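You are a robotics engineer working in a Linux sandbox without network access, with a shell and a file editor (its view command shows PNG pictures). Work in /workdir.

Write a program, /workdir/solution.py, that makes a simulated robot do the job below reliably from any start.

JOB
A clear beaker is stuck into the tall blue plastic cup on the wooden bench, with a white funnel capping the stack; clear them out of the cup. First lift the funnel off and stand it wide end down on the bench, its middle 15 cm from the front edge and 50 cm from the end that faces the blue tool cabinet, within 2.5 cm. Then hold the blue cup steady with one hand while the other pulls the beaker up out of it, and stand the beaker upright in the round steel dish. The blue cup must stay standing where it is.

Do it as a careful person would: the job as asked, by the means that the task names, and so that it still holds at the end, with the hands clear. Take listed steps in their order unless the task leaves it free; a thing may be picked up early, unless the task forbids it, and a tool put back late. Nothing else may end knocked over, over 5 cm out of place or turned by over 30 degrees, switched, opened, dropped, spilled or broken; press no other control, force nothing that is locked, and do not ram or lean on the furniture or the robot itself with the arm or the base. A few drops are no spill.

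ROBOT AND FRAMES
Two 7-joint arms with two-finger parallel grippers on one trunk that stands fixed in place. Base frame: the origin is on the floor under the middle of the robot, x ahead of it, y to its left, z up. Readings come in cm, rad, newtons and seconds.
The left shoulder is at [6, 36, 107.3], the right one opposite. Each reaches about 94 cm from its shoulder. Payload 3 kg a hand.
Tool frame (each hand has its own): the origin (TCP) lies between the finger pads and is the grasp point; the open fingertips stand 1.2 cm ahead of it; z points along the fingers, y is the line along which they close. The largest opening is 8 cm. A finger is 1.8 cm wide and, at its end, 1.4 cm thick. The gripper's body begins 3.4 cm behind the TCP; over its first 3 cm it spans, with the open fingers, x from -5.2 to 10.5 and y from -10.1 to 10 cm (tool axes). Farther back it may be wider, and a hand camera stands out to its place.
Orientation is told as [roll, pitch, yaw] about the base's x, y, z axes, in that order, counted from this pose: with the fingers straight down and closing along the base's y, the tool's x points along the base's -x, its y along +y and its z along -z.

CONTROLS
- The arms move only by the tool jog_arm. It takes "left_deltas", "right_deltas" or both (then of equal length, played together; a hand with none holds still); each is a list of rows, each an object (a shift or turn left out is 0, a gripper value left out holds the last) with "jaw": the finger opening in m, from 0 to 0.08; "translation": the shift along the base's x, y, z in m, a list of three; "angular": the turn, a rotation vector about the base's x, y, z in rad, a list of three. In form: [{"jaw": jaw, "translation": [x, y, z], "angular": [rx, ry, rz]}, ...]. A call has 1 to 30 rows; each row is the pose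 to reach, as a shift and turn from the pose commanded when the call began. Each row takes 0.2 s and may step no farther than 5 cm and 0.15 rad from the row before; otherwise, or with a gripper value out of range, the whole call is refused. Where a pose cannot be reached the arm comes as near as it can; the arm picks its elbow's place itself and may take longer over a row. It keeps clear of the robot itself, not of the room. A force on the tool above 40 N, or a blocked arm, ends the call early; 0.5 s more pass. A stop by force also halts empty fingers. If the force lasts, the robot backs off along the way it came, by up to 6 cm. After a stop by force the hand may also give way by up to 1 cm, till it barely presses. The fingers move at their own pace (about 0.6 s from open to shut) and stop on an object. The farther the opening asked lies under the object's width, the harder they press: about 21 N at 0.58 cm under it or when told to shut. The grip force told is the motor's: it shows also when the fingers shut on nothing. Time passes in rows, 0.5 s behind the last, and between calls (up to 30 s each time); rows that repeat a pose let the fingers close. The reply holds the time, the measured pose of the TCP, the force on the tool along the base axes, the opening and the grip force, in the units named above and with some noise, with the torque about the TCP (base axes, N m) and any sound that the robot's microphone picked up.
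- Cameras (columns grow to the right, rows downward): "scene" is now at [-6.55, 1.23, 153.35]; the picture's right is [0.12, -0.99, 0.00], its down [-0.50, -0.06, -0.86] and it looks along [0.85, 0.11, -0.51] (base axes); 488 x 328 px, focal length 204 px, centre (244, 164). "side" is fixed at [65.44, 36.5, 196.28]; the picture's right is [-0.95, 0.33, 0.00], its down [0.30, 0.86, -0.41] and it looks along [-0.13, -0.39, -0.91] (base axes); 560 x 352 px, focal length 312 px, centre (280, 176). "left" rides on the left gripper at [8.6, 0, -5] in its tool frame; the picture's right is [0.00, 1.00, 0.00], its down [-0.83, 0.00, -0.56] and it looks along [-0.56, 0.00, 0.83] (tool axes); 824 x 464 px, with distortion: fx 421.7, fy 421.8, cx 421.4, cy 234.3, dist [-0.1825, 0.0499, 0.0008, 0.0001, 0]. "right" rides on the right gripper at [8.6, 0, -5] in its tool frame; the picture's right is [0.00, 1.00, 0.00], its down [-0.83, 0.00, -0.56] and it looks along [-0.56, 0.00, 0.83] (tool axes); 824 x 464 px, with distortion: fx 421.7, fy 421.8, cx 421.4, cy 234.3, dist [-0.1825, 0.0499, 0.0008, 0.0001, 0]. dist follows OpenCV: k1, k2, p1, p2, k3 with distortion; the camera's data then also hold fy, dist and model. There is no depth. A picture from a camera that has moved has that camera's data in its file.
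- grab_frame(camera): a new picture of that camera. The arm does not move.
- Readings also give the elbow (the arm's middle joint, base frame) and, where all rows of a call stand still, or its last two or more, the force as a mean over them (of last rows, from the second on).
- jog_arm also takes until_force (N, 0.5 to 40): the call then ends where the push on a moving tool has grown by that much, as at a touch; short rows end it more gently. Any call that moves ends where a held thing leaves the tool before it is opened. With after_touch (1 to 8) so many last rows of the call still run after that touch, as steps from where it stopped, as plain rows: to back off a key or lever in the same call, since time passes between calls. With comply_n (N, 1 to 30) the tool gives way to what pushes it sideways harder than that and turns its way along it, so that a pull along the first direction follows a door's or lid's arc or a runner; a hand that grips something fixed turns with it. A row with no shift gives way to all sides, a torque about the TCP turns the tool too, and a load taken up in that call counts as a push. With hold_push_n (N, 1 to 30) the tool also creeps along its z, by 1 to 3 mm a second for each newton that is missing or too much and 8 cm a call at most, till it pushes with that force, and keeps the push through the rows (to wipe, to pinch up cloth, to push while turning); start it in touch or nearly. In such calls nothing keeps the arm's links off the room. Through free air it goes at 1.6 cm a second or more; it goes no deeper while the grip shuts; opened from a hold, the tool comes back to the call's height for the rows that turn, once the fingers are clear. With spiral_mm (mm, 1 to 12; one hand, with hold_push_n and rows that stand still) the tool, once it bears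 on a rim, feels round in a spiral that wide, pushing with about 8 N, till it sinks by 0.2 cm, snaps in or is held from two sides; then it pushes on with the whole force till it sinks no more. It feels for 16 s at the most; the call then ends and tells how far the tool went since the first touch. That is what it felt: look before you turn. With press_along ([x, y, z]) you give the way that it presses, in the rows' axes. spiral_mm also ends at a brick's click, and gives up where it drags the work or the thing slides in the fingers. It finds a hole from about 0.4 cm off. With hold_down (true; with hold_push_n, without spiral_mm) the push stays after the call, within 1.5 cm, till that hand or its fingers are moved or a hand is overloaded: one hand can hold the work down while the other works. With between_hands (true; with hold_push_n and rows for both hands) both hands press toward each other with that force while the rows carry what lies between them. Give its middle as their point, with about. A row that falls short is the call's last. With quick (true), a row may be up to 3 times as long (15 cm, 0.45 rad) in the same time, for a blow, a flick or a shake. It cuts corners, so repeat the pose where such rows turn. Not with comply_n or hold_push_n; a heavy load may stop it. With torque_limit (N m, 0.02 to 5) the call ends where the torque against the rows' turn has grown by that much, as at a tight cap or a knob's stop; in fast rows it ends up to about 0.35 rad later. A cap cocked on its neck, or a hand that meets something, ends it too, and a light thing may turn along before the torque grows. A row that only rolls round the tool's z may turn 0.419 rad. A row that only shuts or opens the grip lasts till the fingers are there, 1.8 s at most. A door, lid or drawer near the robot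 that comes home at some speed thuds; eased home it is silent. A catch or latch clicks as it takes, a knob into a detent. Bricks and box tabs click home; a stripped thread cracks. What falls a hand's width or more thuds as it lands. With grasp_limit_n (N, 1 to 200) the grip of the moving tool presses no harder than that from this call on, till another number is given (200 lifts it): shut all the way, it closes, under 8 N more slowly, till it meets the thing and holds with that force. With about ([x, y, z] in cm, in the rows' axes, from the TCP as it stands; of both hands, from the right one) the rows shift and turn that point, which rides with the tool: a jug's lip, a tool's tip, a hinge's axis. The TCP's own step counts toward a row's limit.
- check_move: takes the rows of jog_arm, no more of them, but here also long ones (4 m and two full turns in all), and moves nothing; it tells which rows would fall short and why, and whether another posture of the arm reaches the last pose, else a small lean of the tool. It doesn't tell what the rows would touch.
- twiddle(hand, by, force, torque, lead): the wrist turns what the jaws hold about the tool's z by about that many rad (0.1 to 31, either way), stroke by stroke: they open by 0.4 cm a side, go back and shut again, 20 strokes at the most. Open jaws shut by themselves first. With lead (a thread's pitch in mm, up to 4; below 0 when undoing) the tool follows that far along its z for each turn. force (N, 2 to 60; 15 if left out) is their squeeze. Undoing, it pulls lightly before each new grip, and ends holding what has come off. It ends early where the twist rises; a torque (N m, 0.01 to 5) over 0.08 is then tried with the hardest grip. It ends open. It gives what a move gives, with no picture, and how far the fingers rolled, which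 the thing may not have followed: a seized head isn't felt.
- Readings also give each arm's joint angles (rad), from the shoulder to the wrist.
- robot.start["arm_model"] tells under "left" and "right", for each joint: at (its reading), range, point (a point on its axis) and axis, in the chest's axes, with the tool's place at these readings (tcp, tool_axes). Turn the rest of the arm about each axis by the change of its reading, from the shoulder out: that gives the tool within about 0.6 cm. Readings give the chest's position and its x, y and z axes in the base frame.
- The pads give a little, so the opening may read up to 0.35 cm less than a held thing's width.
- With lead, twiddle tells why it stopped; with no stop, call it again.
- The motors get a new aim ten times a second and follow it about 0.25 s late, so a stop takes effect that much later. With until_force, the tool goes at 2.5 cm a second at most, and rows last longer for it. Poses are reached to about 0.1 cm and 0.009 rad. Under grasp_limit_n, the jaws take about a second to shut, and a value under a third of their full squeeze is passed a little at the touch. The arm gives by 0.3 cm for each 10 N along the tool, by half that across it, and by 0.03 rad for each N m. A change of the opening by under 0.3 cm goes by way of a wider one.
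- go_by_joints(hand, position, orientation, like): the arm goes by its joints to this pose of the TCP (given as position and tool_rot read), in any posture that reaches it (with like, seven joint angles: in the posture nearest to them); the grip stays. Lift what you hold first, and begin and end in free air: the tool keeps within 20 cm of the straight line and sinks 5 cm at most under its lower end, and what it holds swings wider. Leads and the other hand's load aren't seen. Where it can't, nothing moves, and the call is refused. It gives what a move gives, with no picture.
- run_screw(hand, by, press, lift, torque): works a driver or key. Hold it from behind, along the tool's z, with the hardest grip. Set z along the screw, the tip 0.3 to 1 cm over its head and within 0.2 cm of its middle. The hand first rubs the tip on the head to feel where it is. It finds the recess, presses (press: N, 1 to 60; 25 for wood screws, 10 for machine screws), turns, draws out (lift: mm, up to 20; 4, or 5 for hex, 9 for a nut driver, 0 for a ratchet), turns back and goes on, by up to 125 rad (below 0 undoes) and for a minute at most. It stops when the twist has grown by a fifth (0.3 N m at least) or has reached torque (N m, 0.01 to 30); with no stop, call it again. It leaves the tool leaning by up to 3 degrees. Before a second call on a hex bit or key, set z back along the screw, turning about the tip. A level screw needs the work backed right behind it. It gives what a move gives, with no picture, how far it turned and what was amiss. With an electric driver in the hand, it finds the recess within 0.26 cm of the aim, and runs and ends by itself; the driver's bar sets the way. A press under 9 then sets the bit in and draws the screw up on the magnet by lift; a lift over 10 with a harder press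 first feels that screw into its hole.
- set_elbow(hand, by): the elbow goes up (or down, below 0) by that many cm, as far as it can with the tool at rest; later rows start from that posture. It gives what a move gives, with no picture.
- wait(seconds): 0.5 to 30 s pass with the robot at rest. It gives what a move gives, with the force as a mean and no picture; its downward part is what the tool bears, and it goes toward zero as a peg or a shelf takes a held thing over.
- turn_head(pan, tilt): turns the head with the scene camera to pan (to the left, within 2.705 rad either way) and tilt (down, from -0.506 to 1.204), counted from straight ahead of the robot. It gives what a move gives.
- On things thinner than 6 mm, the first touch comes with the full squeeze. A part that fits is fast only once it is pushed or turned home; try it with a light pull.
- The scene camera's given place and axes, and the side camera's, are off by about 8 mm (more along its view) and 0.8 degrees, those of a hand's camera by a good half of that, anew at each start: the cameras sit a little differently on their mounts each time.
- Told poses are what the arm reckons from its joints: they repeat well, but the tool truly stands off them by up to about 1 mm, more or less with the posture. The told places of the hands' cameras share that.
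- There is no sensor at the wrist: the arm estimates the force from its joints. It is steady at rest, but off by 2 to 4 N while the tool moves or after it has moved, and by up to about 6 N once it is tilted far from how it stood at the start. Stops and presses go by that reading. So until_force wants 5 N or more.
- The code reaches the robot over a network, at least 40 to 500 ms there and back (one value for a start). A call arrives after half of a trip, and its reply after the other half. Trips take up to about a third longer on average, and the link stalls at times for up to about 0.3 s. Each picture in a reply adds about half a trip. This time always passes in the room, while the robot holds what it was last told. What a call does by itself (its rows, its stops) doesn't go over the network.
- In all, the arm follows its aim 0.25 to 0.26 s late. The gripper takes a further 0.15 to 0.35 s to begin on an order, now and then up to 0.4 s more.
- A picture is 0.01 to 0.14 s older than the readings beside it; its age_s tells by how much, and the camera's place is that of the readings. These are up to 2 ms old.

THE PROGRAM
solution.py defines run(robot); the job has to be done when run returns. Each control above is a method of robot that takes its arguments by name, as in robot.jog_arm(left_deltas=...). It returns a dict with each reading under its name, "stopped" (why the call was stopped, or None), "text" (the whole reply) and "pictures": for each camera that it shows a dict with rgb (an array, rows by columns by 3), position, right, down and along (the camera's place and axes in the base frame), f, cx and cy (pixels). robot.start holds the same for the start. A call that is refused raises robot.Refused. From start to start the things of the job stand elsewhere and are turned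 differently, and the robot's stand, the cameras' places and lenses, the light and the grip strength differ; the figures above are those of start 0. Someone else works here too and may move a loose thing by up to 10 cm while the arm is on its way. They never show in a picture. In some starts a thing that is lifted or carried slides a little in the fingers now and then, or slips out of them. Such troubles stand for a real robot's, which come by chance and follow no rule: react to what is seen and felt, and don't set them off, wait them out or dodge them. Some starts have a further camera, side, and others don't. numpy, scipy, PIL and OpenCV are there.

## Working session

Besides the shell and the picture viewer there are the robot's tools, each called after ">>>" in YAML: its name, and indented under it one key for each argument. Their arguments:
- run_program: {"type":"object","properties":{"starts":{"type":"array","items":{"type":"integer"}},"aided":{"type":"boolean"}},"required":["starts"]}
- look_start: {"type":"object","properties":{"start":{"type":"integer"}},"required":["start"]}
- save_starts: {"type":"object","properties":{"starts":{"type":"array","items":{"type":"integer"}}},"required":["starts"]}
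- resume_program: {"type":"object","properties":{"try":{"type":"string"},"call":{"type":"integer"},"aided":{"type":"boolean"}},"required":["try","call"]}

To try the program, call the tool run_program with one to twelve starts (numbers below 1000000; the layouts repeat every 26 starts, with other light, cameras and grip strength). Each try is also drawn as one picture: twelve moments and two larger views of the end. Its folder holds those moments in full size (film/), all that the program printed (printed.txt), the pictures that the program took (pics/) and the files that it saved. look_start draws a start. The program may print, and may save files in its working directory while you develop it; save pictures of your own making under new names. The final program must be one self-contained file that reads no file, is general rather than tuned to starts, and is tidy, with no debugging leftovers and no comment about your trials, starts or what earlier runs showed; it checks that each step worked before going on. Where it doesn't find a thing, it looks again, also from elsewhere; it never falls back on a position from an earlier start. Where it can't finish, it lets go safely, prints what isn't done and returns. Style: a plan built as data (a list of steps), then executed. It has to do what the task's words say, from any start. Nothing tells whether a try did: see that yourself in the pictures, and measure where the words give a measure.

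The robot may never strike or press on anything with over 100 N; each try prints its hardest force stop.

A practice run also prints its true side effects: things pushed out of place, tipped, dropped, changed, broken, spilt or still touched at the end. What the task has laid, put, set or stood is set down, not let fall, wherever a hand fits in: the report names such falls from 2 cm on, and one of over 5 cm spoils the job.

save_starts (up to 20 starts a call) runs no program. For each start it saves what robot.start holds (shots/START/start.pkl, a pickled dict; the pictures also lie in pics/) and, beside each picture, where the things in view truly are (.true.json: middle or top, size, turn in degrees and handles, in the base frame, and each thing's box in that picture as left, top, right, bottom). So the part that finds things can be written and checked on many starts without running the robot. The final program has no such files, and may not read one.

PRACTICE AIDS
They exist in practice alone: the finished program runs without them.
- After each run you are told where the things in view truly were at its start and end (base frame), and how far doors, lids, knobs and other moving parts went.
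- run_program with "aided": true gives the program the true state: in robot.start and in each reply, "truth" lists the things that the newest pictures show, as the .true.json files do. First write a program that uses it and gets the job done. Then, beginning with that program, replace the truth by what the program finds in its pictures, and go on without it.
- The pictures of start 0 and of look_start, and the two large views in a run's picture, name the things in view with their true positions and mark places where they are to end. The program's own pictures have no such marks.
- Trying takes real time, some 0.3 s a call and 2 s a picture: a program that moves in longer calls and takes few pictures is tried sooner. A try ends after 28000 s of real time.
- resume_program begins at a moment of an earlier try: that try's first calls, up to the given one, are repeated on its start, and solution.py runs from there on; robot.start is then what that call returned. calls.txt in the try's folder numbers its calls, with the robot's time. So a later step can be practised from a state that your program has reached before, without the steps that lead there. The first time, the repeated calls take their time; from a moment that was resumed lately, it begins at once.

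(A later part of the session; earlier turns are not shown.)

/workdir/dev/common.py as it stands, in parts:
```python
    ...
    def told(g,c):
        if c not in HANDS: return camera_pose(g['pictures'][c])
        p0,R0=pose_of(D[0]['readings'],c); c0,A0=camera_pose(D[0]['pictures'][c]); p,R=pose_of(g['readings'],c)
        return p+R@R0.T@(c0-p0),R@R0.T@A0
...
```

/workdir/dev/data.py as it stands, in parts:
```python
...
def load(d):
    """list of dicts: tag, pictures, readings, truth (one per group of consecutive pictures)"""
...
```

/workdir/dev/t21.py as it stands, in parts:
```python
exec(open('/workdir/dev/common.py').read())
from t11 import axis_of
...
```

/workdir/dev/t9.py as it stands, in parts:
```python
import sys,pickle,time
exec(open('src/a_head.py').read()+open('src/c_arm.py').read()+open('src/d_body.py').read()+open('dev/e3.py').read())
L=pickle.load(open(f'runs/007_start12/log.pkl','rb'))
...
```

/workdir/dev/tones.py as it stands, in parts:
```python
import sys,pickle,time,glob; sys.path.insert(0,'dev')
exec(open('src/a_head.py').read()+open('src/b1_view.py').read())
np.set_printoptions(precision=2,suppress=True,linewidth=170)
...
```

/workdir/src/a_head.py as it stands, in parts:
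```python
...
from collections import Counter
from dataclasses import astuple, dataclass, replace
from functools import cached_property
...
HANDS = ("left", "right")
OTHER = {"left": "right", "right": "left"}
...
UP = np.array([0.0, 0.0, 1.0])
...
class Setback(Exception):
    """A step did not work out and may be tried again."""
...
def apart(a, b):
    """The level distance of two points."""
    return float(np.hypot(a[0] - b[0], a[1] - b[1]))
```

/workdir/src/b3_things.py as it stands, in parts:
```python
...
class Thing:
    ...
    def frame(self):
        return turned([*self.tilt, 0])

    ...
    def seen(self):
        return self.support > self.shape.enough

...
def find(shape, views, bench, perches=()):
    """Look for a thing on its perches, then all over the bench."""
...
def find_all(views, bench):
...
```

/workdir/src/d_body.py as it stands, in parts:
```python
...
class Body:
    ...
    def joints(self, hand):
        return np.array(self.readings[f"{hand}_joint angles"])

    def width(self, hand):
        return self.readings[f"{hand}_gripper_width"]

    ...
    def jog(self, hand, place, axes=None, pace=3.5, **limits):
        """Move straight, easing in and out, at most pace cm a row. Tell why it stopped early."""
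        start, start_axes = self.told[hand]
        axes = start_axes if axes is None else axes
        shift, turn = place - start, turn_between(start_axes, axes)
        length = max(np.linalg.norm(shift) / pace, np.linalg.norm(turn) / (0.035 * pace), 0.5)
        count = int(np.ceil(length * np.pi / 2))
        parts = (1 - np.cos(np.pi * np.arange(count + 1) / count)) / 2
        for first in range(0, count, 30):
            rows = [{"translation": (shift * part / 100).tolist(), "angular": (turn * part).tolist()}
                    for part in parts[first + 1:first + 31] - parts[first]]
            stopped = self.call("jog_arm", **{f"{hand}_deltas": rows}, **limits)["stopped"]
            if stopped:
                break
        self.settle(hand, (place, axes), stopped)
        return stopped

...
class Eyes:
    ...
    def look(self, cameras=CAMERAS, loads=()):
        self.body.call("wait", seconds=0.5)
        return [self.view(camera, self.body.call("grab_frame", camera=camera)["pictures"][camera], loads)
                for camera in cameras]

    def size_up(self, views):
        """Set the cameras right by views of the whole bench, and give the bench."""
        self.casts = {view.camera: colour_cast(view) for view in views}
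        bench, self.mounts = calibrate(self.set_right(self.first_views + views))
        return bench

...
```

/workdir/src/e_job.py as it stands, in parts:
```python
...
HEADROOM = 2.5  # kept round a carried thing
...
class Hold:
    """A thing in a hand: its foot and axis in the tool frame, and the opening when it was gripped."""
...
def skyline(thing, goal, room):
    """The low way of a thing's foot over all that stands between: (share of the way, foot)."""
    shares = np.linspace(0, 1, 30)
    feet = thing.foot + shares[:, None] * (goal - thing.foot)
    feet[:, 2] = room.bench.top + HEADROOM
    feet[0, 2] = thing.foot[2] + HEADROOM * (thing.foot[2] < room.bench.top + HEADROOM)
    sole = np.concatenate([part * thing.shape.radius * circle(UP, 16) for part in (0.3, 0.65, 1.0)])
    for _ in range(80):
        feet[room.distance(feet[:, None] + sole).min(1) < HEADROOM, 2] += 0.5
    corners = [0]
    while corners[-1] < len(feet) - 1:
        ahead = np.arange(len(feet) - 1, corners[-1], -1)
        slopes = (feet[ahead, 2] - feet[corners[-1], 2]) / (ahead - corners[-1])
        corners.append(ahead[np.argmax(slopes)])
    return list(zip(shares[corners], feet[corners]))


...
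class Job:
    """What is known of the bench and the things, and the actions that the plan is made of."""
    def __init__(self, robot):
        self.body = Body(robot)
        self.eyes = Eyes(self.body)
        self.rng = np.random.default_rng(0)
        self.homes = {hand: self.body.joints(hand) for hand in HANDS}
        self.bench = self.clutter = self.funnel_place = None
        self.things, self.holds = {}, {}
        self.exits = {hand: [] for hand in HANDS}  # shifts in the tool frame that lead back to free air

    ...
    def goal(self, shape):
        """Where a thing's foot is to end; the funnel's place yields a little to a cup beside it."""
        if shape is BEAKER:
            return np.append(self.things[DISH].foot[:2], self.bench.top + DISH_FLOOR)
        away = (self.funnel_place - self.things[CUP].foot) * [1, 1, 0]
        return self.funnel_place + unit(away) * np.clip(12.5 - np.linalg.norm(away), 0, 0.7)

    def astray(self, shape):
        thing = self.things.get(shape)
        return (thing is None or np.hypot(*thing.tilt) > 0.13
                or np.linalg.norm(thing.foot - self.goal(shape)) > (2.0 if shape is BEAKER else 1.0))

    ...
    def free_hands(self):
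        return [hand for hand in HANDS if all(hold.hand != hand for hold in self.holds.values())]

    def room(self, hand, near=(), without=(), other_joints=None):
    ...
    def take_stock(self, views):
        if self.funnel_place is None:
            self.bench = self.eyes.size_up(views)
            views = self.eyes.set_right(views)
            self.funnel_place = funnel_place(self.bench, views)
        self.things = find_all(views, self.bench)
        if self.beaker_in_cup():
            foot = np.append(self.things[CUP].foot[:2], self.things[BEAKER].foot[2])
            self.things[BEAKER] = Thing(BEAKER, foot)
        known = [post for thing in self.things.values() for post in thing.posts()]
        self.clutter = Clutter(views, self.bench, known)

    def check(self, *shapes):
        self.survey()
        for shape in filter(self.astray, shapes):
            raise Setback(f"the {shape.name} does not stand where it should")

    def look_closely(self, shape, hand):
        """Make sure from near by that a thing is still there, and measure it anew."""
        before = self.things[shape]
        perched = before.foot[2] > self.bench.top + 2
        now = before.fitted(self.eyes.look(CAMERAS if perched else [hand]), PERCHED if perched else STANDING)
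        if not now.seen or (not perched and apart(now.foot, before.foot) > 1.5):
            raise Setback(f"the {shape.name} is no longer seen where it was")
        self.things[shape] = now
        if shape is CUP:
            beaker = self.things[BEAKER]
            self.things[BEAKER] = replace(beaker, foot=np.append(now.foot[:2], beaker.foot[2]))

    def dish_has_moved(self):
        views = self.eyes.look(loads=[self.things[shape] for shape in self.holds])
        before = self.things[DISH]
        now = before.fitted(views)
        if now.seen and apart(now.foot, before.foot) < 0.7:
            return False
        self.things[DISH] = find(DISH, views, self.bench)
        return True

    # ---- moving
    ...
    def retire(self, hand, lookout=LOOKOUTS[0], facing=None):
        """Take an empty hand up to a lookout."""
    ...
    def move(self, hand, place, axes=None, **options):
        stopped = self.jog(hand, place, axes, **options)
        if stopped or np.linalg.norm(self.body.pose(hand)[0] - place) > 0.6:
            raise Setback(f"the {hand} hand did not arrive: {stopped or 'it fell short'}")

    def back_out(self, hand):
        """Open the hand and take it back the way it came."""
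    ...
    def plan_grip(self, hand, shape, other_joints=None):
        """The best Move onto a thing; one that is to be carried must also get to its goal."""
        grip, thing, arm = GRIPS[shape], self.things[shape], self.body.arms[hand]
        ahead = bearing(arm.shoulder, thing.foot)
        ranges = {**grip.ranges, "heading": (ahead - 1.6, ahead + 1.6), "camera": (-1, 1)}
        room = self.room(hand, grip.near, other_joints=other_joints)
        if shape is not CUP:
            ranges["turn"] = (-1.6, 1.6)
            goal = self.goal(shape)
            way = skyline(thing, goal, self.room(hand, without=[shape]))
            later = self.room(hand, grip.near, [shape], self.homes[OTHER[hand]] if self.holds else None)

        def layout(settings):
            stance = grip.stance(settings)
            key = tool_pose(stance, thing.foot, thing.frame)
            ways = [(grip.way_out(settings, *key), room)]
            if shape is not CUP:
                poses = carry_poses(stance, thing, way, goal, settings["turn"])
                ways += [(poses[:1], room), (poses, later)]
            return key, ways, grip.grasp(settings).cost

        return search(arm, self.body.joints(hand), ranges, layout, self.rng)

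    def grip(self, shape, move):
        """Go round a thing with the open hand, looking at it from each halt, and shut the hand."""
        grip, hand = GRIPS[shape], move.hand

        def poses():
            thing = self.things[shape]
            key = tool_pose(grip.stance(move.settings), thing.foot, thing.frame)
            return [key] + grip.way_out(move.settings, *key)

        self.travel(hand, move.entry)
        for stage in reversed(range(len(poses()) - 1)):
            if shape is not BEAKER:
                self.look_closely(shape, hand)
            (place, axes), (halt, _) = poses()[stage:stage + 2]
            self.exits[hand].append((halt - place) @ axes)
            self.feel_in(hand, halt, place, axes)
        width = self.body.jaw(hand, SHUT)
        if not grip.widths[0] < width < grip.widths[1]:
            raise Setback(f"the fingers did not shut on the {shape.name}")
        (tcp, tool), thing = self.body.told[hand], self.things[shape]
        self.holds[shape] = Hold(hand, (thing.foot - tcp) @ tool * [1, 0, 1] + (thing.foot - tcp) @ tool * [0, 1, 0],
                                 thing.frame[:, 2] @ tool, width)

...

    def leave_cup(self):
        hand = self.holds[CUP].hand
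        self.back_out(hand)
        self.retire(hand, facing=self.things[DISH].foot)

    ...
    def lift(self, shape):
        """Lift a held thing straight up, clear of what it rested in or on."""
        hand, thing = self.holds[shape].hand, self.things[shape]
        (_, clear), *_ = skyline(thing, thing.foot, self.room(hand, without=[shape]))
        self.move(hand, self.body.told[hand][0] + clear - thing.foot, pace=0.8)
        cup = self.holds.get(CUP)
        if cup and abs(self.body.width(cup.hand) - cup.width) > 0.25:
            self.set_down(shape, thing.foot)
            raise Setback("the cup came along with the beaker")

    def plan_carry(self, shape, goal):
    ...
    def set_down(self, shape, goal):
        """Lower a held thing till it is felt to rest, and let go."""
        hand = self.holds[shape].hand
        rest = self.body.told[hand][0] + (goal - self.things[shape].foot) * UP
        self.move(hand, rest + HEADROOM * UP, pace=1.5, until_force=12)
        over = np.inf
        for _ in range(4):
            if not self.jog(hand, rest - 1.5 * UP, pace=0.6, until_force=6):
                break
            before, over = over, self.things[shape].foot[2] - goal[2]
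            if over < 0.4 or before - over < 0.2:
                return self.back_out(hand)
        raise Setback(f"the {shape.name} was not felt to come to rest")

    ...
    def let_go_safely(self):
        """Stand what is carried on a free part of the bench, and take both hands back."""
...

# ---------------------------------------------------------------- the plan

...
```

```bash
cd /workdir && cat > dev/edit.py <<'E'
def sub(path,*pairs):
    path='/workdir/src/'+path; s=open(path).read()
    for a,b in pairs:
        assert s.count(a)==1,(path,a,s.count(a))
        s=s.replace(a,b)
    open(path,'w').write(s)
E
python - <<'E'
import sys; sys.path.insert(0,'/workdir/dev')
from edit import sub
sub('a_head.py',("from dataclasses","from contextlib import suppress\nfrom dataclasses"))
sub('d_body.py',('''        length = max(np.linalg.norm(shift) / pace, np.linalg.norm(turn) / (0.035 * pace), 0.5)
        count = int(np.ceil(length * np.pi / 2))
''','''        length = max(np.linalg.norm(shift), np.linalg.norm(turn) / 0.035)
        if length < 0.03:
            return None
        count = int(np.ceil(length / pace * np.pi / 2))
'''))
s=open('/workdir/src/e_job.py').read()
s=s[:s.index('# ---------------------------------------------------------------- the plan')].rstrip()+'''

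    def give_up(self):
        """Let go of everything, if need be by lowering it where it is."""
        with suppress(Setback):
            self.let_go_safely()
        for shape, hold in list(self.holds.items())[::-1]:
            with suppress(Setback):
                drop = (self.things[shape].foot[2] - self.bench.top + 1.0) * (shape is not CUP)
                self.jog(hold.hand, self.body.told[hold.hand][0] - drop * UP, pace=0.6, until_force=6)
                self.back_out(hold.hand)
        for hand in self.free_hands():
            with suppress(Setback):
                self.retire(hand)


# ---------------------------------------------------------------- the plan

@dataclass(frozen=True)
class Step:
    """An action of the job on some things. With a condition, it is taken only where that holds."""
    name: str
    action: object
    things: tuple = ()
    when: object = None


PLAN = [
    Step("find the things", Job.survey),
    Step("grip the funnel", Job.take, (FUNNEL,), when=Job.astray),
    Step("lift the funnel off", Job.lift, (FUNNEL,), when=Job.holding),
    Step("stand the funnel on its place", Job.stand, (FUNNEL,), when=Job.holding),
    Step("confirm the funnel's place", Job.confirm, (FUNNEL,)),
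    Step("hold the cup steady", Job.hold_cup, when=Job.beaker_in_cup),
    Step("grip the beaker", Job.take, (BEAKER,), when=Job.astray),
    Step("pull the beaker out", Job.lift, (BEAKER,), when=Job.holding),
    Step("let go of the cup", Job.leave, (CUP,), when=Job.holding),
    Step("stand the beaker in the dish", Job.stand, (BEAKER,), when=Job.holding),
    Step("confirm the whole job", Job.confirm, (FUNNEL, BEAKER))]
RESTART = Step("let go safely", Job.let_go_safely)
TRIES_PER_STEP = 4


def execute(plan, job):
    """Go through the plan; after a setback, let go and begin again from what is then seen."""
    setbacks = Counter()
    while max(setbacks.values(), default=0) < TRIES_PER_STEP:
        try:
            for step in [RESTART] * bool(setbacks) + plan:
                if step.when is None or step.when(job, *step.things):
                    step.action(job, *step.things)
            return True
        except Setback as setback:
            print(f"Could not {step.name}: {setback}.")
            setbacks[step] += 1
    return False


def run(robot):
    job = Job(robot)
    if execute(PLAN, job):
        print("Done: the funnel stands on its place and the beaker in the dish.")
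        return
    job.give_up()
    left = [f"standing the {shape.name} in its place" for shape in (FUNNEL, BEAKER) if job.astray(shape)]
    print(f"Not done: {' and '.join(left) or 'the last check'}.")
'''
open('/workdir/src/e_job.py','w').write(s)
sub('e_job.py',
('''    feet[:, 2] = room.bench.top + HEADROOM
    feet[0, 2] = thing.foot[2] + HEADROOM * (thing.foot[2] < room.bench.top + HEADROOM)
''','''    feet[:, 2] = room.bench.top + HEADROOM
    feet[0, 2] = max(feet[0, 2], thing.foot[2])
'''),
('''        self.homes = {hand: self.body.joints(hand) for hand in HANDS}
        self.bench = self.clutter = self.funnel_place = None
''','''        self.bench = self.clutter = self.funnel_place = self.homes = None
'''),
('''            self.bench = self.eyes.size_up(views)
''','''            self.homes = {hand: self.body.joints(hand) for hand in HANDS}
            self.bench = self.eyes.size_up(views)
'''),
("def check(self, *shapes):","def confirm(self, *shapes):"),
('''            raise Setback(f"the {shape.name} is no longer seen where it was")''','''            self.things = find_all(self.eyes.look(), self.bench)
            raise Setback(f"the {shape.name} is no longer seen where it was")'''),
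('''        if now.seen and apart(now.foot, before.foot) < 0.7:
            return False
        self.things[DISH] = find(DISH, views, self.bench)
        return True
''','''        if not now.seen:
            now = find(DISH, views, self.bench)
        if apart(now.foot, before.foot) > 0.7:
            self.things[DISH] = now
        return self.things[DISH] is now
'''),
("self.homes[OTHER[hand]] if self.holds else None)","self.homes[OTHER[hand]])"),
('''Hold(hand, (thing.foot - tcp) @ tool * [1, 0, 1] + (thing.foot - tcp) @ tool * [0, 1, 0],
                                 thing.frame[:, 2] @ tool, width)''','''Hold(hand, (thing.foot - tcp) @ tool, thing.frame[:, 2] @ tool, width)'''),
('''    def leave_cup(self):
        hand = self.holds[CUP].hand
''','''    def leave(self, shape):
        """Let go of a standing thing, and turn that hand's camera to the dish."""
        hand = self.holds[shape].hand
'''),
('''        self.move(hand, self.body.told[hand][0] + clear - thing.foot, pace=0.8)
        cup = self.holds.get(CUP)
        if cup and abs(self.body.width(cup.hand) - cup.width) > 0.25:
            self.set_down(shape, thing.foot)
            raise Setback("the cup came along with the beaker")
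''','''        stopped = self.jog(hand, self.body.told[hand][0] + clear - thing.foot, pace=0.8)
        cup = self.holds.get(CUP)
        if stopped or (cup and abs(self.body.width(cup.hand) - cup.width) > 0.25):
            self.set_down(shape, thing.foot)
            raise Setback(f"the {shape.name} did not come free")
'''),
('''        self.move(hand, rest + HEADROOM * UP, pace=1.5, until_force=12)
''','''        if self.things[shape].foot[2] > goal[2] + HEADROOM + 0.5:
            self.move(hand, rest + HEADROOM * UP, pace=1.5, until_force=12)
'''))
E
cat > dev/wrap.py <<'E'


# ---- development recorder
import pickle as _pk, time as _tm, traceback as _tb
np.set_printoptions(precision=2, suppress=True, linewidth=170)
_LOG, _OUT, _TAG = [], [], ["start"]
class _Rec:
    def __init__(s, robot): s._r = robot; s.start = robot.start; s.Refused = robot.Refused; _LOG.append(("start", "start", {}, robot.start))
    def __getattr__(s, name):
        def call(**a):
            try: rep = getattr(s._r, name)(**a)
            except s.Refused as e: _LOG.append((_TAG[0], name, a, {"refused": str(e)})); _OUT.append(f"    REFUSED {name} {e}"); raise
            _LOG.append((_TAG[0], name, a, rep))
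            if rep.get("stopped"): _OUT.append(f"    stop#{len(_LOG)-1} {str(rep['stopped'])[:110]}")
            if "microphone" in rep.get("text", "") or rep.get("sound"): _OUT.append(f"    SOUND#{len(_LOG)-1} {rep.get('sound')}")
            return rep
        return call
def _traced(step):
    def act(job, *things):
        _TAG[0] = step.name; t0 = _tm.process_time(); _OUT.append(f"#{len(_LOG)-1} {step.name} t={job.body.readings['time_s']}")
        try: step.action(job, *things)
        except Setback as e: _OUT.append(f"    SETBACK {e}"); raise
        finally:
            _OUT.append("    cpu %.1f " % (_tm.process_time() - t0) + " ".join(f"{k.name}{v.foot}/{np.degrees(np.hypot(*v.tilt)):.0f}/{v.support:.2f}" for k, v in job.things.items()) + " " + " ".join(f"{k.name}:{h.hand}:{h.width}" for k, h in job.holds.items()))
            if step.action is Job.survey: _OUT.append(f"    {np.array(astuple(job.bench)) if job.bench else None} {job.funnel_place}")
    return replace(step, action=act)
PLAN = [_traced(s) for s in PLAN]; RESTART = _traced(RESTART)
_grip = Job.grip
def _g(job, shape, m):
    _OUT.append(f"    move {shape.name} {m.hand} cost {m.cost:.2f} " + str({k: round(float(np.degrees(v) if k in ("heading", "dip", "turn") else v), 1) for k, v in m.settings.items()})); return _grip(job, shape, m)
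Job.grip = _g
_run = run
def run(robot):
    try: _run(_Rec(robot))
    except Exception: print(_tb.format_exc()[-900:])
    _pk.dump(_LOG, open("log.pkl", "wb")); open("out.txt", "w").write("\n".join(_OUT) + "\n")
E
cat > build.sh <<'E'
#!/bin/sh
cd /workdir && cat src/a_head.py src/b*.py src/c_arm.py src/d_body.py src/e_job.py > final.py && cp final.py solution.py
[ "$1" = final ] || cat dev/wrap.py >> solution.py
python -c "import solution" && wc -l final.py
E
chmod +x build.sh && ./build.sh && df -h /workdir | tail -1 && du -sh runs && python - <<'E'
import pickle
L=pickle.load(open('/workdir/runs/007_start13/log.pkl','rb'))
for t,c,a,r in L:
    if c=='jog_arm' and r.get('stopped'): print(list(r.keys())); print(r['text']); break
E
```

```text
1447 final.py
/dev/vda        252G  2.4G   79G   3% /
883M	runs
['stopped', 'text', 'time_s', 'left_position', 'left_tool_rot', 'left_contact_force', 'left_wrist_torque', 'left_gripper_width', 'left_grasp_force', 'left_joint angles', 'left_elbow', 'right_position', 'right_tool_rot', 'right_contact_force', 'right_wrist_torque', 'right_gripper_width', 'right_grasp_force', 'right_joint angles', 'right_elbow', "right joints allow a turn about the tool's z of", 'chest position', 'chest axes', 'head pan, tilt', 'stopped in row 8 (right hand)', 'truth', 'pictures']
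time_s: 27.5
left_position: [33.96, 42.02, 137.99]
left_tool_rot: [0.0, -0.207, -0.249]
left_contact_force: [-0.5, -1.4, -0.1]
left_wrist_torque: [0.29, 0.02, 0.02]
left_gripper_width: 8.01
left_grasp_force: 0.0
left_joint angles: [0.223, -0.838, -0.225, 2.002, -0.129, 1.758, -0.234]
left_elbow: [-11.2, 41.81, 134.41]
right_position: [68.52, -24.96, 100.1]
right_tool_rot: [-0.004, -0.536, 1.925]
right_contact_force: [1.8, -1.5, 0.9]
right_wrist_torque: [0.18, -0.09, 0.33]
right_gripper_width: 1.65
right_grasp_force: 44.8
right_joint angles: [0.124, 0.426, -0.103, 1.681, 0.576, 1.278, -2.136]
right_elbow: [26.51, -34.3, 132.71]
right joints allow a turn about the tool's z of: [4.363, -1.571]
chest position: [0.0, 0.02, 107.32]
chest axes: [[1.0, 0.0, 0.0], [0.0, 1.0, 0.0], [0.0, 0.0, 1.0]]
head pan, tilt: [0.052, 0.599]
stopped in row 8 (right hand): the force on the tool changed by as much as was asked; the commanded pose now lies on the row's line, as far along as the tool got
```

>>> run_program:
  starts: [100,101]

```text
start 100: the program ran to its end; ended at 135 s after 69 calls; force stops 0; side effects: none; picture: runs/009_start100/film.png
truly, at the start (base frame, cm): funnel middle [69.2, 13.0, 115.2], turned -35.0 degrees; side bench top top [86.5, 0.0, 90.0], turned -90.0 degrees; water cup middle [68.4, 13.6, 97.5], turned -35.0 degrees; lab beaker middle [68.3, 13.7, 107.3], turned -35.0 degrees; steel dish middle [82.3, 39.9, 93.0], turned -179.0 degrees
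truly, at the end (base frame, cm): funnel middle [69.1, -25.6, 96.2], turned -93.0 degrees; side bench top top [86.5, 0.0, 90.0], turned -90.0 degrees; water cup middle [68.4, 13.6, 97.5], turned -35.0 degrees; lab beaker middle [82.3, 40.0, 95.1], turned -12.0 degrees; steel dish middle [82.3, 39.9, 93.0], turned -179.0 degrees
truly, parts that move: right side bench drawer slides from 0 (shut) to 415 (open) mm: 0 at the start, 0 to 0 on the way, 0 at the end; torch switch slides from 0 (shut) to 10 (open) mm: 0 at the start, 0 to 0 on the way, 0 at the end; spray bottle trigger turns from 0 (shut) to 20 (open) degrees: -0 at the start, -0 to -0 on the way, -0 at the end; left side bench drawer slides from 0 (shut) to 415 (open) mm: 0 at the start, 0 to 0 on the way, 0 at the end
Done: the funnel stands on its place and the beaker in the dish.

start 101: the program ran to its end; ended at 147 s after 70 calls; force stops 0; side effects: none; picture: runs/009_start101/film.png
truly, at the start (base frame, cm): funnel middle [63.2, -13.1, 115.2], turned 175.0 degrees; side bench top top [81.5, 0.0, 90.0], turned -90.0 degrees; water cup middle [64.2, -13.2, 97.5], turned 175.0 degrees; lab beaker middle [64.4, -13.2, 107.3], turned 175.0 degrees; steel dish middle [60.1, 17.0, 93.0], turned -94.0 degrees
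truly, at the end (base frame, cm): funnel middle [63.1, -25.3, 96.2], turned 175.0 degrees; side bench top top [81.5, 0.0, 90.0], turned -90.0 degrees; water cup middle [64.2, -13.2, 97.5], turned 175.0 degrees; lab beaker middle [60.4, 17.1, 95.1], turned 175.0 degrees; steel dish middle [60.1, 17.0, 93.0], turned -94.0 degrees
truly, parts that move: spray bottle trigger turns from 0 (shut) to 20 (open) degrees: -0 at the start, -0 to -0 on the way, -0 at the end; torch switch slides from 0 (shut) to 10 (open) mm: 0 at the start, 0 to 0 on the way, 0 at the end; right side bench drawer slides from 0 (shut) to 415 (open) mm: 0 at the start, 0 to 0 on the way, 0 at the end; left side bench drawer slides from 0 (shut) to 415 (open) mm: 0 at the start, 0 to 0 on the way, 0 at the end
Done: the funnel stands on its place and the beaker in the dish.
```

```bash
cd /workdir && cat runs/009_start100/out.txt | cut -c1-230; grep -E "move|stop|SET" runs/009_start101/out.txt | cut -c1-160
```

```text
#0 find the things t=0.0
    cpu 3.3 cup[68.36 13.63 90.02]/0/0.85 dish[82.25 39.91 90.2 ]/0/0.81 funnel[ 68.25  13.76 109.08]/1/0.86 beaker[ 68.36  13.63 102.52]/0/0.00 
    [  0.    54.09 118.66 -74.59  74.64  90.17   3.7 ] [ 69.11 -24.55  90.17]
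#7 grip the funnel t=8.1
    move funnel left cost 0.57 {'dip': 50.1, 'heading': 39.3, 'camera': 0.6, 'turn': -65.4}
    cpu 3.8 cup[68.36 13.63 90.02]/0/0.85 dish[82.25 39.91 90.2 ]/0/0.81 funnel[ 68.28  13.72 109.1 ]/2/0.94 beaker[ 68.36  13.63 102.52]/0/0.00 funnel:left:1.6
#15 lift the funnel off t=28.4
    cpu 0.0 cup[68.36 13.63 90.02]/0/0.85 dish[82.25 39.91 90.2 ]/0/0.81 funnel[ 68.28  13.72 114.6 ]/2/0.00 beaker[ 68.36  13.63 102.52]/0/0.00 funnel:left:1.6
#16 stand the funnel on its place t=31.3
    stop#21 stopped in row 9 (left hand): the force on the tool changed by as much as was asked; the commanded pose now li
    cpu 0.2 cup[68.36 13.63 90.02]/0/0.85 dish[82.25 39.91 90.2 ]/0/0.81 funnel[ 69.13 -24.61  90.16]/0/0.00 beaker[ 68.36  13.63 102.52]/0/0.00 
#23 confirm the funnel's place t=47.1
    cpu 2.6 cup[68.4  13.68 89.98]/0/0.93 dish[82.25 39.98 90.19]/0/0.91 funnel[ 69.29 -24.55  90.12]/0/0.81 beaker[ 68.4   13.68 102.54]/0/0.00 
#30 hold the cup steady t=54.0
    move cup right cost 1.86 {'dip': 0.3, 'height': 7.8, 'spare': 0.1, 'stand_off': 12.8, 'heading': -12.5, 'camera': 1.0}
    cpu 5.3 cup[68.26 13.75 90.17]/0/0.93 dish[82.25 39.98 90.19]/0/0.91 funnel[ 69.29 -24.55  90.12]/0/0.81 beaker[ 68.26  13.75 102.54]/0/0.00 cup:right:7.03
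#41 grip the beaker t=81.5
    move beaker left cost 0.56 {'dip': 79.1, 'heading': -32.9, 'camera': -0.9, 'turn': 29.5}
    cpu 1.8 cup[68.26 13.75 90.17]/0/0.93 dish[82.25 39.98 90.19]/0/0.91 funnel[ 69.29 -24.55  90.12]/0/0.81 beaker[ 68.26  13.75 102.54]/0/0.00 cup:right:7.03 beaker:left:7.0
#44 pull the beaker out t=92.2
    cpu 0.0 cup[68.26 13.75 90.17]/0/0.93 dish[82.25 39.98 90.19]/0/0.91 funnel[ 69.29 -24.55  90.12]/0/0.81 beaker[ 68.26  13.75 108.04]/0/0.00 cup:right:7.03 beaker:left:7.0
#45 let go of the cup t=95.1
    cpu 0.3 cup[68.26 13.75 90.17]/0/0.93 dish[82.25 39.98 90.19]/0/0.91 funnel[ 69.29 -24.55  90.12]/0/0.81 beaker[ 68.26  13.75 108.04]/0/0.00 beaker:left:7.0
#51 stand the beaker in the dish t=108.5
    stop#59 stopped in row 8 (left hand): the force on the tool changed by as much as was asked; the commanded pose now li
    cpu 0.3 cup[68.26 13.75 90.17]/0/0.93 dish[82.25 39.98 90.19]/0/0.91 funnel[ 69.29 -24.55  90.12]/0/0.81 beaker[82.27 39.98 90.42]/0/0.00 
#61 confirm the whole job t=125.8
    cpu 2.6 cup[68.35 13.67 90.12]/0/0.93 dish[82.18 39.91 90.2 ]/0/0.95 funnel[ 69.24 -24.54  90.13]/0/0.80 beaker[82.74 40.15 90.69]/3/0.53 
    move funnel right cost 0.55 {'dip': 43.4, 'heading': 86.9, 'camera': 0.1, 'turn': -12.5}
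    stop#20 stopped in row 9 (right hand): the force on the tool changed by as much as was asked; the commanded pose now l
    move cup left cost 1.74 {'dip': 0.0, 'height': 8.1, 'spare': 0.0, 'stand_off': 11.9, 'heading': 2.5, 'camera': 1.0}
    move beaker right cost 0.57 {'dip': 79.5, 'heading': 20.1, 'camera': -0.7, 'turn': 29.3}
    stop#60 stopped in row 9 (right hand): the force on the tool changed by as much as was asked; the commanded pose now l
```

View /workdir/runs/009_start101/film.png

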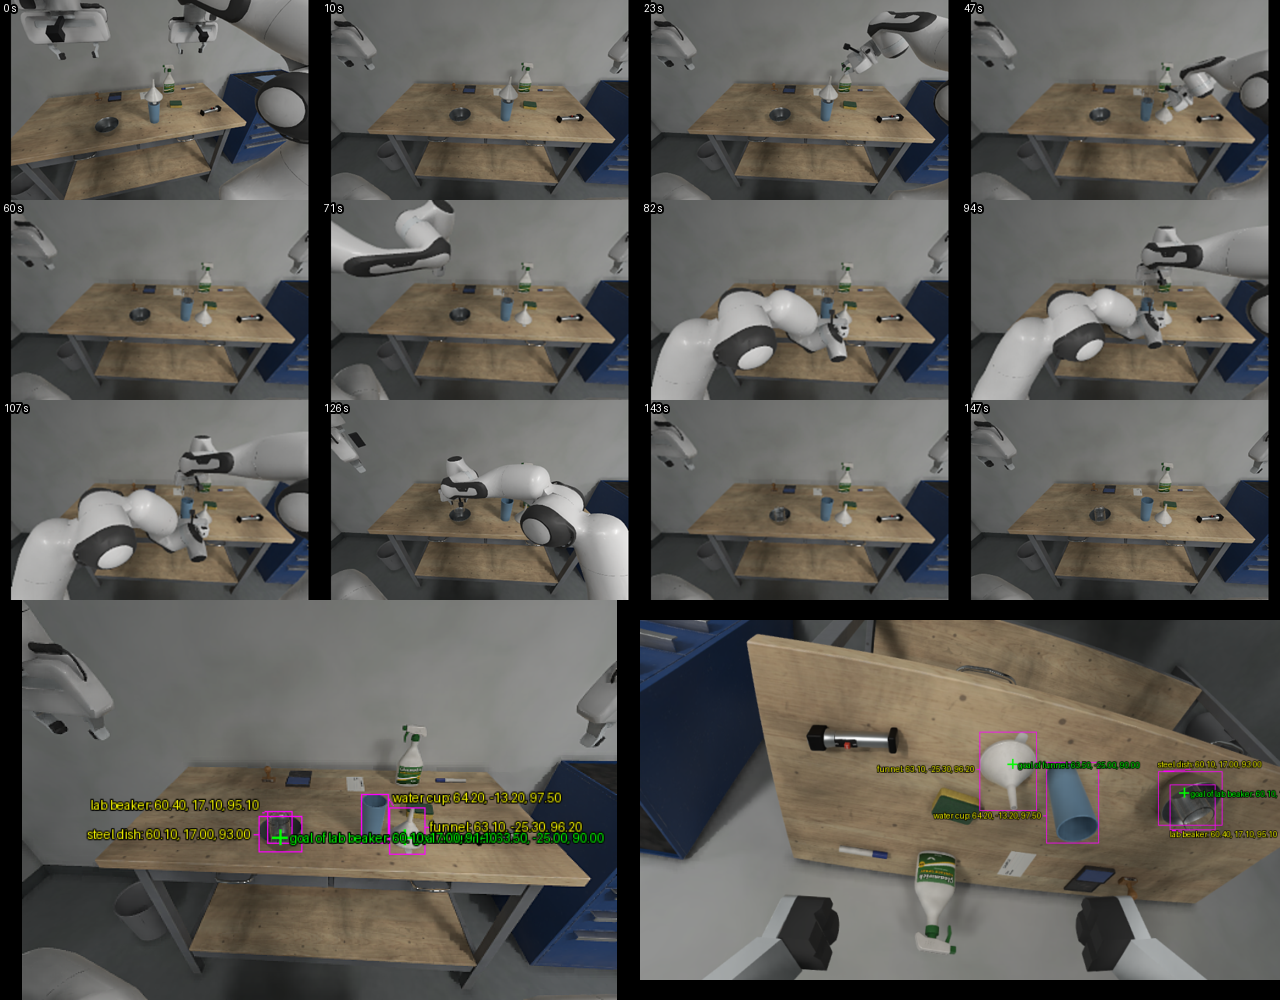

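>>> run_program:
  starts: [102,103,104,105,106,107,108,109,110,111,112,113]

```text
start 102: the program ran to its end; ended at 136 s after 68 calls; force stops 0; side effects: none; picture: runs/010_start102/film.png
truly, at the start (base frame, cm): funnel middle [70.1, -8.4, 115.2], turned -19.0 degrees; side bench top top [81.5, -5.0, 90.0], turned -90.0 degrees; water cup middle [69.2, -8.0, 97.5], turned -19.0 degrees; lab beaker middle [69.0, -8.0, 107.3], turned -19.0 degrees; steel dish middle [66.6, 31.0, 93.0], turned -91.0 degrees
truly, at the end (base frame, cm): funnel middle [65.0, -30.2, 96.2], turned -16.0 degrees; side bench top top [81.5, -5.0, 90.0], turned -90.0 degrees; water cup middle [69.2, -8.0, 97.5], turned -19.0 degrees; lab beaker middle [66.6, 31.1, 95.1], turned -19.0 degrees; steel dish middle [66.6, 31.0, 93.0], turned -91.0 degrees
truly, parts that move: spray bottle trigger turns from 0 (shut) to 20 (open) degrees: -0 at the start, -0 to -0 on the way, -0 at the end; right side bench drawer slides from 0 (shut) to 415 (open) mm: 0 at the start, 0 to 0 on the way, 0 at the end; torch switch slides from 0 (shut) to 10 (open) mm: 0 at the start, 0 to 0 on the way, 0 at the end; left side bench drawer slides from 0 (shut) to 415 (open) mm: 0 at the start, 0 to 0 on the way, 0 at the end
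Done: the funnel stands on its place and the beaker in the dish.

start 103: the program ran to its end; ended at 150 s after 71 calls; force stops 0; side effects: none; picture: runs/010_start103/film.png
truly, at the start (base frame, cm): funnel middle [80.2, -10.4, 115.2], turned 150.0 degrees; side bench top top [81.5, -5.0, 90.0], turned -90.0 degrees; water cup middle [81.1, -10.9, 97.5], turned 150.0 degrees; lab beaker middle [81.2, -11.0, 107.3], turned 150.0 degrees; steel dish middle [58.2, 28.6, 93.0], turned -85.0 degrees
truly, at the end (base frame, cm): funnel middle [63.4, -29.4, 96.2], turned 150.0 degrees; side bench top top [81.5, -5.0, 90.0], turned -90.0 degrees; water cup middle [81.1, -10.9, 97.5], turned 150.0 degrees; lab beaker middle [58.4, 28.5, 95.1], turned 156.0 degrees; steel dish middle [58.2, 28.6, 93.0], turned -85.0 degrees
truly, parts that move: spray bottle trigger turns from 0 (shut) to 20 (open) degrees: -0 at the start, -0 to -0 on the way, -0 at the end; right side bench drawer slides from 0 (shut) to 415 (open) mm: 0 at the start, 0 to 0 on the way, 0 at the end; torch switch slides from 0 (shut) to 10 (open) mm: 0 at the start, 0 to 0 on the way, 0 at the end; left side bench drawer slides from 0 (shut) to 415 (open) mm: 0 at the start, 0 to 0 on the way, 0 at the end
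Done: the funnel stands on its place and the beaker in the dish.

start 104: the program ran to its end; ended at 132 s after 68 calls; force stops 0; side effects: none; picture: runs/010_start104/film.png
truly, at the start (base frame, cm): funnel middle [73.4, -8.9, 115.2], turned -110.0 degrees; side bench top top [81.5, 0.0, 90.0], turned -90.0 degrees; water cup middle [73.7, -7.9, 97.5], turned -110.0 degrees; lab beaker middle [73.8, -7.8, 107.3], turned -110.0 degrees; steel dish middle [59.9, 27.4, 93.0], turned -77.0 degrees
truly, at the end (base frame, cm): funnel middle [63.7, -25.9, 96.2], turned -110.0 degrees; side bench top top [81.5, 0.0, 90.0], turned -90.0 degrees; water cup middle [73.7, -8.0, 97.5], turned -110.0 degrees; lab beaker middle [60.3, 27.8, 95.1], turned -104.0 degrees; steel dish middle [59.9, 27.4, 93.0], turned -77.0 degrees
truly, parts that move: spray bottle trigger turns from 0 (shut) to 20 (open) degrees: -0 at the start, -0 to -0 on the way, -0 at the end; right side bench drawer slides from 0 (shut) to 415 (open) mm: 0 at the start, 0 to 0 on the way, 0 at the end; torch switch slides from 0 (shut) to 10 (open) mm: 0 at the start, 0 to 0 on the way, 0 at the end; left side bench drawer slides from 0 (shut) to 415 (open) mm: 0 at the start, 0 to 0 on the way, 0 at the end
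Done: the funnel stands on its place and the beaker in the dish.

start 105: the program ran to its end; ended at 162 s after 86 calls; force stops 0; side effects: none; picture: runs/010_start105/film.png
truly, at the start (base frame, cm): funnel middle [56.3, 10.9, 115.2], turned 19.0 degrees; side bench top top [81.5, 0.0, 90.0], turned -90.0 degrees; water cup middle [55.3, 10.6, 97.5], turned 19.0 degrees; lab beaker middle [55.1, 10.5, 107.3], turned 19.0 degrees; steel dish middle [66.1, 26.3, 93.0], turned -70.0 degrees
truly, at the end (base frame, cm): funnel middle [65.0, -24.5, 96.2], turned 8.0 degrees; side bench top top [81.5, 0.0, 90.0], turned -90.0 degrees; water cup middle [55.3, 10.6, 97.5], turned 19.0 degrees; lab beaker middle [66.3, 26.0, 95.1], turned 15.0 degrees; steel dish middle [66.1, 26.3, 93.0], turned -70.0 degrees
truly, parts that move: right side bench drawer slides from 0 (shut) to 415 (open) mm: 0 at the start, 0 to 0 on the way, 0 at the end; torch switch slides from 0 (shut) to 10 (open) mm: 0 at the start, 0 to 0 on the way, 0 at the end; spray bottle trigger turns from 0 (shut) to 20 (open) degrees: -0 at the start, -0 to -0 on the way, -0 at the end; left side bench drawer slides from 0 (shut) to 415 (open) mm: 0 at the start, 0 to 0 on the way, 0 at the end
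Could not stand the funnel on its place: the funnel has left the fingers.
Done: the funnel stands on its place and the beaker in the dish.

start 106: the program ran to its end; ended at 132 s after 71 calls; force stops 0; side effects: none; picture: runs/010_start106/film.png
truly, at the start (base frame, cm): funnel middle [87.9, 5.4, 115.2], turned -137.0 degrees; side bench top top [81.5, -5.0, 90.0], turned -90.0 degrees; water cup middle [88.6, 6.1, 97.5], turned -137.0 degrees; lab beaker middle [88.7, 6.2, 107.3], turned -137.0 degrees; steel dish middle [73.8, 38.9, 93.0], turned -28.0 degrees
truly, at the end (base frame, cm): funnel middle [63.5, -30.3, 96.2], turned -137.0 degrees; side bench top top [81.5, -5.0, 90.0], turned -90.0 degrees; water cup middle [88.6, 6.1, 97.5], turned -137.0 degrees; lab beaker middle [73.9, 38.8, 95.1], turned -137.0 degrees; steel dish middle [73.8, 38.9, 93.0], turned -28.0 degrees
truly, parts that move: spray bottle trigger turns from 0 (shut) to 20 (open) degrees: -0 at the start, -0 to -0 on the way, -0 at the end; right side bench drawer slides from 0 (shut) to 415 (open) mm: 0 at the start, 0 to 0 on the way, 0 at the end; torch switch slides from 0 (shut) to 10 (open) mm: 0 at the start, 0 to 0 on the way, 0 at the end; left side bench drawer slides from 0 (shut) to 415 (open) mm: 0 at the start, 0 to 0 on the way, 0 at the end
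Done: the funnel stands on its place and the beaker in the dish.

start 107: the program ran to its end; ended at 160 s after 69 calls; force stops 0; side effects: none; picture: runs/010_start107/film.png
truly, at the start (base frame, cm): funnel middle [85.6, 10.8, 115.2], turned 24.0 degrees; side bench top top [86.5, -5.0, 90.0], turned -90.0 degrees; water cup middle [84.7, 10.4, 97.5], turned 24.0 degrees; lab beaker middle [84.5, 10.3, 107.3], turned 24.0 degrees; steel dish middle [59.7, 24.2, 93.0], turned -171.0 degrees
truly, at the end (base frame, cm): funnel middle [70.1, -30.3, 96.2], turned -22.0 degrees; side bench top top [86.5, -5.0, 90.0], turned -90.0 degrees; water cup middle [84.7, 10.5, 97.5], turned 24.0 degrees; lab beaker middle [59.6, 24.1, 95.1], turned 24.0 degrees; steel dish middle [59.7, 24.2, 93.0], turned -171.0 degrees
truly, parts that move: spray bottle trigger turns from 0 (shut) to 20 (open) degrees: -0 at the start, -0 to -0 on the way, -0 at the end; right side bench drawer slides from 0 (shut) to 415 (open) mm: 0 at the start, 0 to 0 on the way, 0 at the end; torch switch slides from 0 (shut) to 10 (open) mm: 0 at the start, 0 to 0 on the way, 0 at the end; left side bench drawer slides from 0 (shut) to 415 (open) mm: 0 at the start, 0 to 0 on the way, 0 at the end
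Done: the funnel stands on its place and the beaker in the dish.

start 108: the program ran to its end; ended at 183 s after 95 calls; force stops 0; side effects: none; picture: runs/010_start108/film.png
truly, at the start (base frame, cm): funnel middle [65.9, -15.1, 115.2], turned -125.0 degrees; side bench top top [81.5, -5.0, 90.0], turned -90.0 degrees; water cup middle [66.5, -14.2, 97.5], turned -125.0 degrees; lab beaker middle [66.6, -14.1, 107.3], turned -125.0 degrees; steel dish middle [73.9, 39.0, 93.0], turned -7.0 degrees
truly, at the end (base frame, cm): funnel middle [63.3, -30.4, 96.2], turned -125.0 degrees; side bench top top [81.5, -5.0, 90.0], turned -90.0 degrees; water cup middle [66.6, -13.7, 97.5], turned -124.0 degrees; lab beaker middle [74.2, 39.1, 95.1], turned -147.0 degrees; steel dish middle [73.9, 39.0, 93.0], turned -7.0 degrees
truly, parts that move: spray bottle trigger turns from 0 (shut) to 20 (open) degrees: -0 at the start, -0 to -0 on the way, -0 at the end; torch switch slides from 0 (shut) to 10 (open) mm: 0 at the start, 0 to 0 on the way, 0 at the end; right side bench drawer slides from 0 (shut) to 415 (open) mm: 0 at the start, 0 to 0 on the way, 0 at the end; left side bench drawer slides from 0 (shut) to 415 (open) mm: 0 at the start, 0 to 0 on the way, 0 at the end
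Could not let go of the cup: no free way was found for the right arm.
Done: the funnel stands on its place and the beaker in the dish.

start 109: the program ran to its end; ended at 145 s after 71 calls; force stops 0; side effects: none; picture: runs/010_start109/film.png
truly, at the start (base frame, cm): funnel middle [80.5, 0.8, 115.2], turned -93.0 degrees; side bench top top [81.5, 0.0, 90.0], turned -90.0 degrees; water cup middle [80.6, 1.8, 97.5], turned -93.0 degrees; lab beaker middle [80.6, 1.9, 107.3], turned -93.0 degrees; steel dish middle [63.5, 0.1, 93.0], turned -41.0 degrees
truly, at the end (base frame, cm): funnel middle [64.1, -25.8, 96.2], turned -93.0 degrees; side bench top top [81.5, 0.0, 90.0], turned -90.0 degrees; water cup middle [80.6, 1.8, 97.5], turned -93.0 degrees; lab beaker middle [63.5, 0.1, 95.1], turned -93.0 degrees; steel dish middle [63.5, 0.1, 93.0], turned -41.0 degrees
truly, parts that move: spray bottle trigger turns from 0 (shut) to 20 (open) degrees: -0 at the start, -0 to -0 on the way, -0 at the end; right side bench drawer slides from 0 (shut) to 415 (open) mm: 0 at the start, 0 to 0 on the way, 0 at the end; torch switch slides from 0 (shut) to 10 (open) mm: 0 at the start, 0 to 0 on the way, 0 at the end; left side bench drawer slides from 0 (shut) to 415 (open) mm: 0 at the start, 0 to 0 on the way, 0 at the end
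Done: the funnel stands on its place and the beaker in the dish.

start 110: the program ran to its end; ended at 127 s after 72 calls; force stops 0; side effects: none; picture: runs/010_start110/film.png
truly, at the start (base frame, cm): funnel middle [83.1, -19.5, 115.2], turned -66.0 degrees; side bench top top [81.5, 0.0, 90.0], turned -90.0 degrees; water cup middle [82.7, -18.6, 97.5], turned -66.0 degrees; lab beaker middle [82.6, -18.5, 107.3], turned -66.0 degrees; steel dish middle [75.5, 3.5, 93.0], turned 137.0 degrees
truly, at the end (base frame, cm): funnel middle [64.7, -25.7, 96.2], turned -64.0 degrees; side bench top top [81.5, 0.0, 90.0], turned -90.0 degrees; water cup middle [82.7, -18.7, 97.5], turned -65.0 degrees; lab beaker middle [75.7, 3.6, 95.1], turned -66.0 degrees; steel dish middle [75.5, 3.5, 93.0], turned 137.0 degrees
truly, parts that move: spray bottle trigger turns from 0 (shut) to 20 (open) degrees: -0 at the start, -0 to -0 on the way, -0 at the end; right side bench drawer slides from 0 (shut) to 415 (open) mm: 0 at the start, 0 to 0 on the way, 0 at the end; torch switch slides from 0 (shut) to 10 (open) mm: 0 at the start, 0 to 0 on the way, 0 at the end; left side bench drawer slides from 0 (shut) to 415 (open) mm: 0 at the start, 0 to 0 on the way, 0 at the end
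Done: the funnel stands on its place and the beaker in the dish.

start 111: the program ran to its end; ended at 128 s after 65 calls; force stops 0; side effects: none; picture: runs/010_start111/film.png
truly, at the start (base frame, cm): funnel middle [52.4, 24.4, 115.2], turned -170.0 degrees; side bench top top [81.5, 0.0, 90.0], turned -90.0 degrees; water cup middle [53.4, 24.6, 97.5], turned -170.0 degrees; lab beaker middle [53.6, 24.6, 107.3], turned -170.0 degrees; steel dish middle [58.8, 55.8, 93.0], turned 47.0 degrees
truly, at the end (base frame, cm): funnel middle [63.7, -24.0, 96.2], turned 127.0 degrees; side bench top top [81.5, 0.0, 90.0], turned -90.0 degrees; water cup middle [53.4, 24.5, 97.5], turned -170.0 degrees; lab beaker middle [58.8, 55.9, 95.1], turned -171.0 degrees; steel dish middle [58.8, 55.8, 93.0], turned 47.0 degrees
truly, parts that move: right side bench drawer slides from 0 (shut) to 415 (open) mm: 0 at the start, 0 to 0 on the way, 0 at the end; torch switch slides from 0 (shut) to 10 (open) mm: 0 at the start, 0 to 0 on the way, 0 at the end; spray bottle trigger turns from 0 (shut) to 20 (open) degrees: -0 at the start, -0 to -0 on the way, -0 at the end; left side bench drawer slides from 0 (shut) to 415 (open) mm: 0 at the start, 0 to 0 on the way, 0 at the end
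Done: the funnel stands on its place and the beaker in the dish.

start 112: the program ran to its end; ended at 128 s after 67 calls; force stops 0; side effects: none; picture: runs/010_start112/film.png
truly, at the start (base frame, cm): funnel middle [74.2, -6.5, 115.2], turned -59.0 degrees; side bench top top [81.5, -5.0, 90.0], turned -90.0 degrees; water cup middle [73.7, -5.6, 97.5], turned -59.0 degrees; lab beaker middle [73.6, -5.5, 107.3], turned -59.0 degrees; steel dish middle [69.7, 28.0, 93.0], turned -36.0 degrees
truly, at the end (base frame, cm): funnel middle [64.6, -30.5, 96.2], turned -59.0 degrees; side bench top top [81.5, -5.0, 90.0], turned -90.0 degrees; water cup middle [73.7, -5.6, 97.5], turned -59.0 degrees; lab beaker middle [69.7, 28.1, 95.1], turned -59.0 degrees; steel dish middle [69.7, 28.0, 93.0], turned -36.0 degrees
truly, parts that move: spray bottle trigger turns from 0 (shut) to 20 (open) degrees: -0 at the start, -0 to -0 on the way, -0 at the end; right side bench drawer slides from 0 (shut) to 415 (open) mm: 0 at the start, 0 to 0 on the way, 0 at the end; torch switch slides from 0 (shut) to 10 (open) mm: 0 at the start, 0 to 0 on the way, 0 at the end; left side bench drawer slides from 0 (shut) to 415 (open) mm: 0 at the start, 0 to 0 on the way, 0 at the end
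Done: the funnel stands on its place and the beaker in the dish.

start 113: the program ran to its end; ended at 153 s after 70 calls; force stops 0; side effects: none; picture: runs/010_start113/film.png
truly, at the start (base frame, cm): funnel middle [72.4, -11.7, 115.2], turned -90.0 degrees; side bench top top [81.5, 0.0, 90.0], turned -90.0 degrees; water cup middle [72.4, -10.7, 97.5], turned -90.0 degrees; lab beaker middle [72.4, -10.5, 107.3], turned -90.0 degrees; steel dish middle [84.4, 50.8, 93.0], turned -141.0 degrees
truly, at the end (base frame, cm): funnel middle [64.2, -25.9, 96.2], turned -85.0 degrees; side bench top top [81.5, 0.0, 90.0], turned -90.0 degrees; water cup middle [72.5, -10.7, 97.5], turned -90.0 degrees; lab beaker middle [84.8, 50.8, 95.1], turned -79.0 degrees; steel dish middle [84.4, 50.8, 93.0], turned -141.0 degrees
truly, parts that move: spray bottle trigger turns from 0 (shut) to 20 (open) degrees: -0 at the start, -0 to -0 on the way, -0 at the end; torch switch slides from 0 (shut) to 10 (open) mm: 0 at the start, 0 to 0 on the way, 0 at the end; right side bench drawer slides from 0 (shut) to 415 (open) mm: 0 at the start, 0 to 0 on the way, 0 at the end; left side bench drawer slides from 0 (shut) to 415 (open) mm: 0 at the start, 0 to 0 on the way, 0 at the end
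Done: the funnel stands on its place and the beaker in the dish.
```

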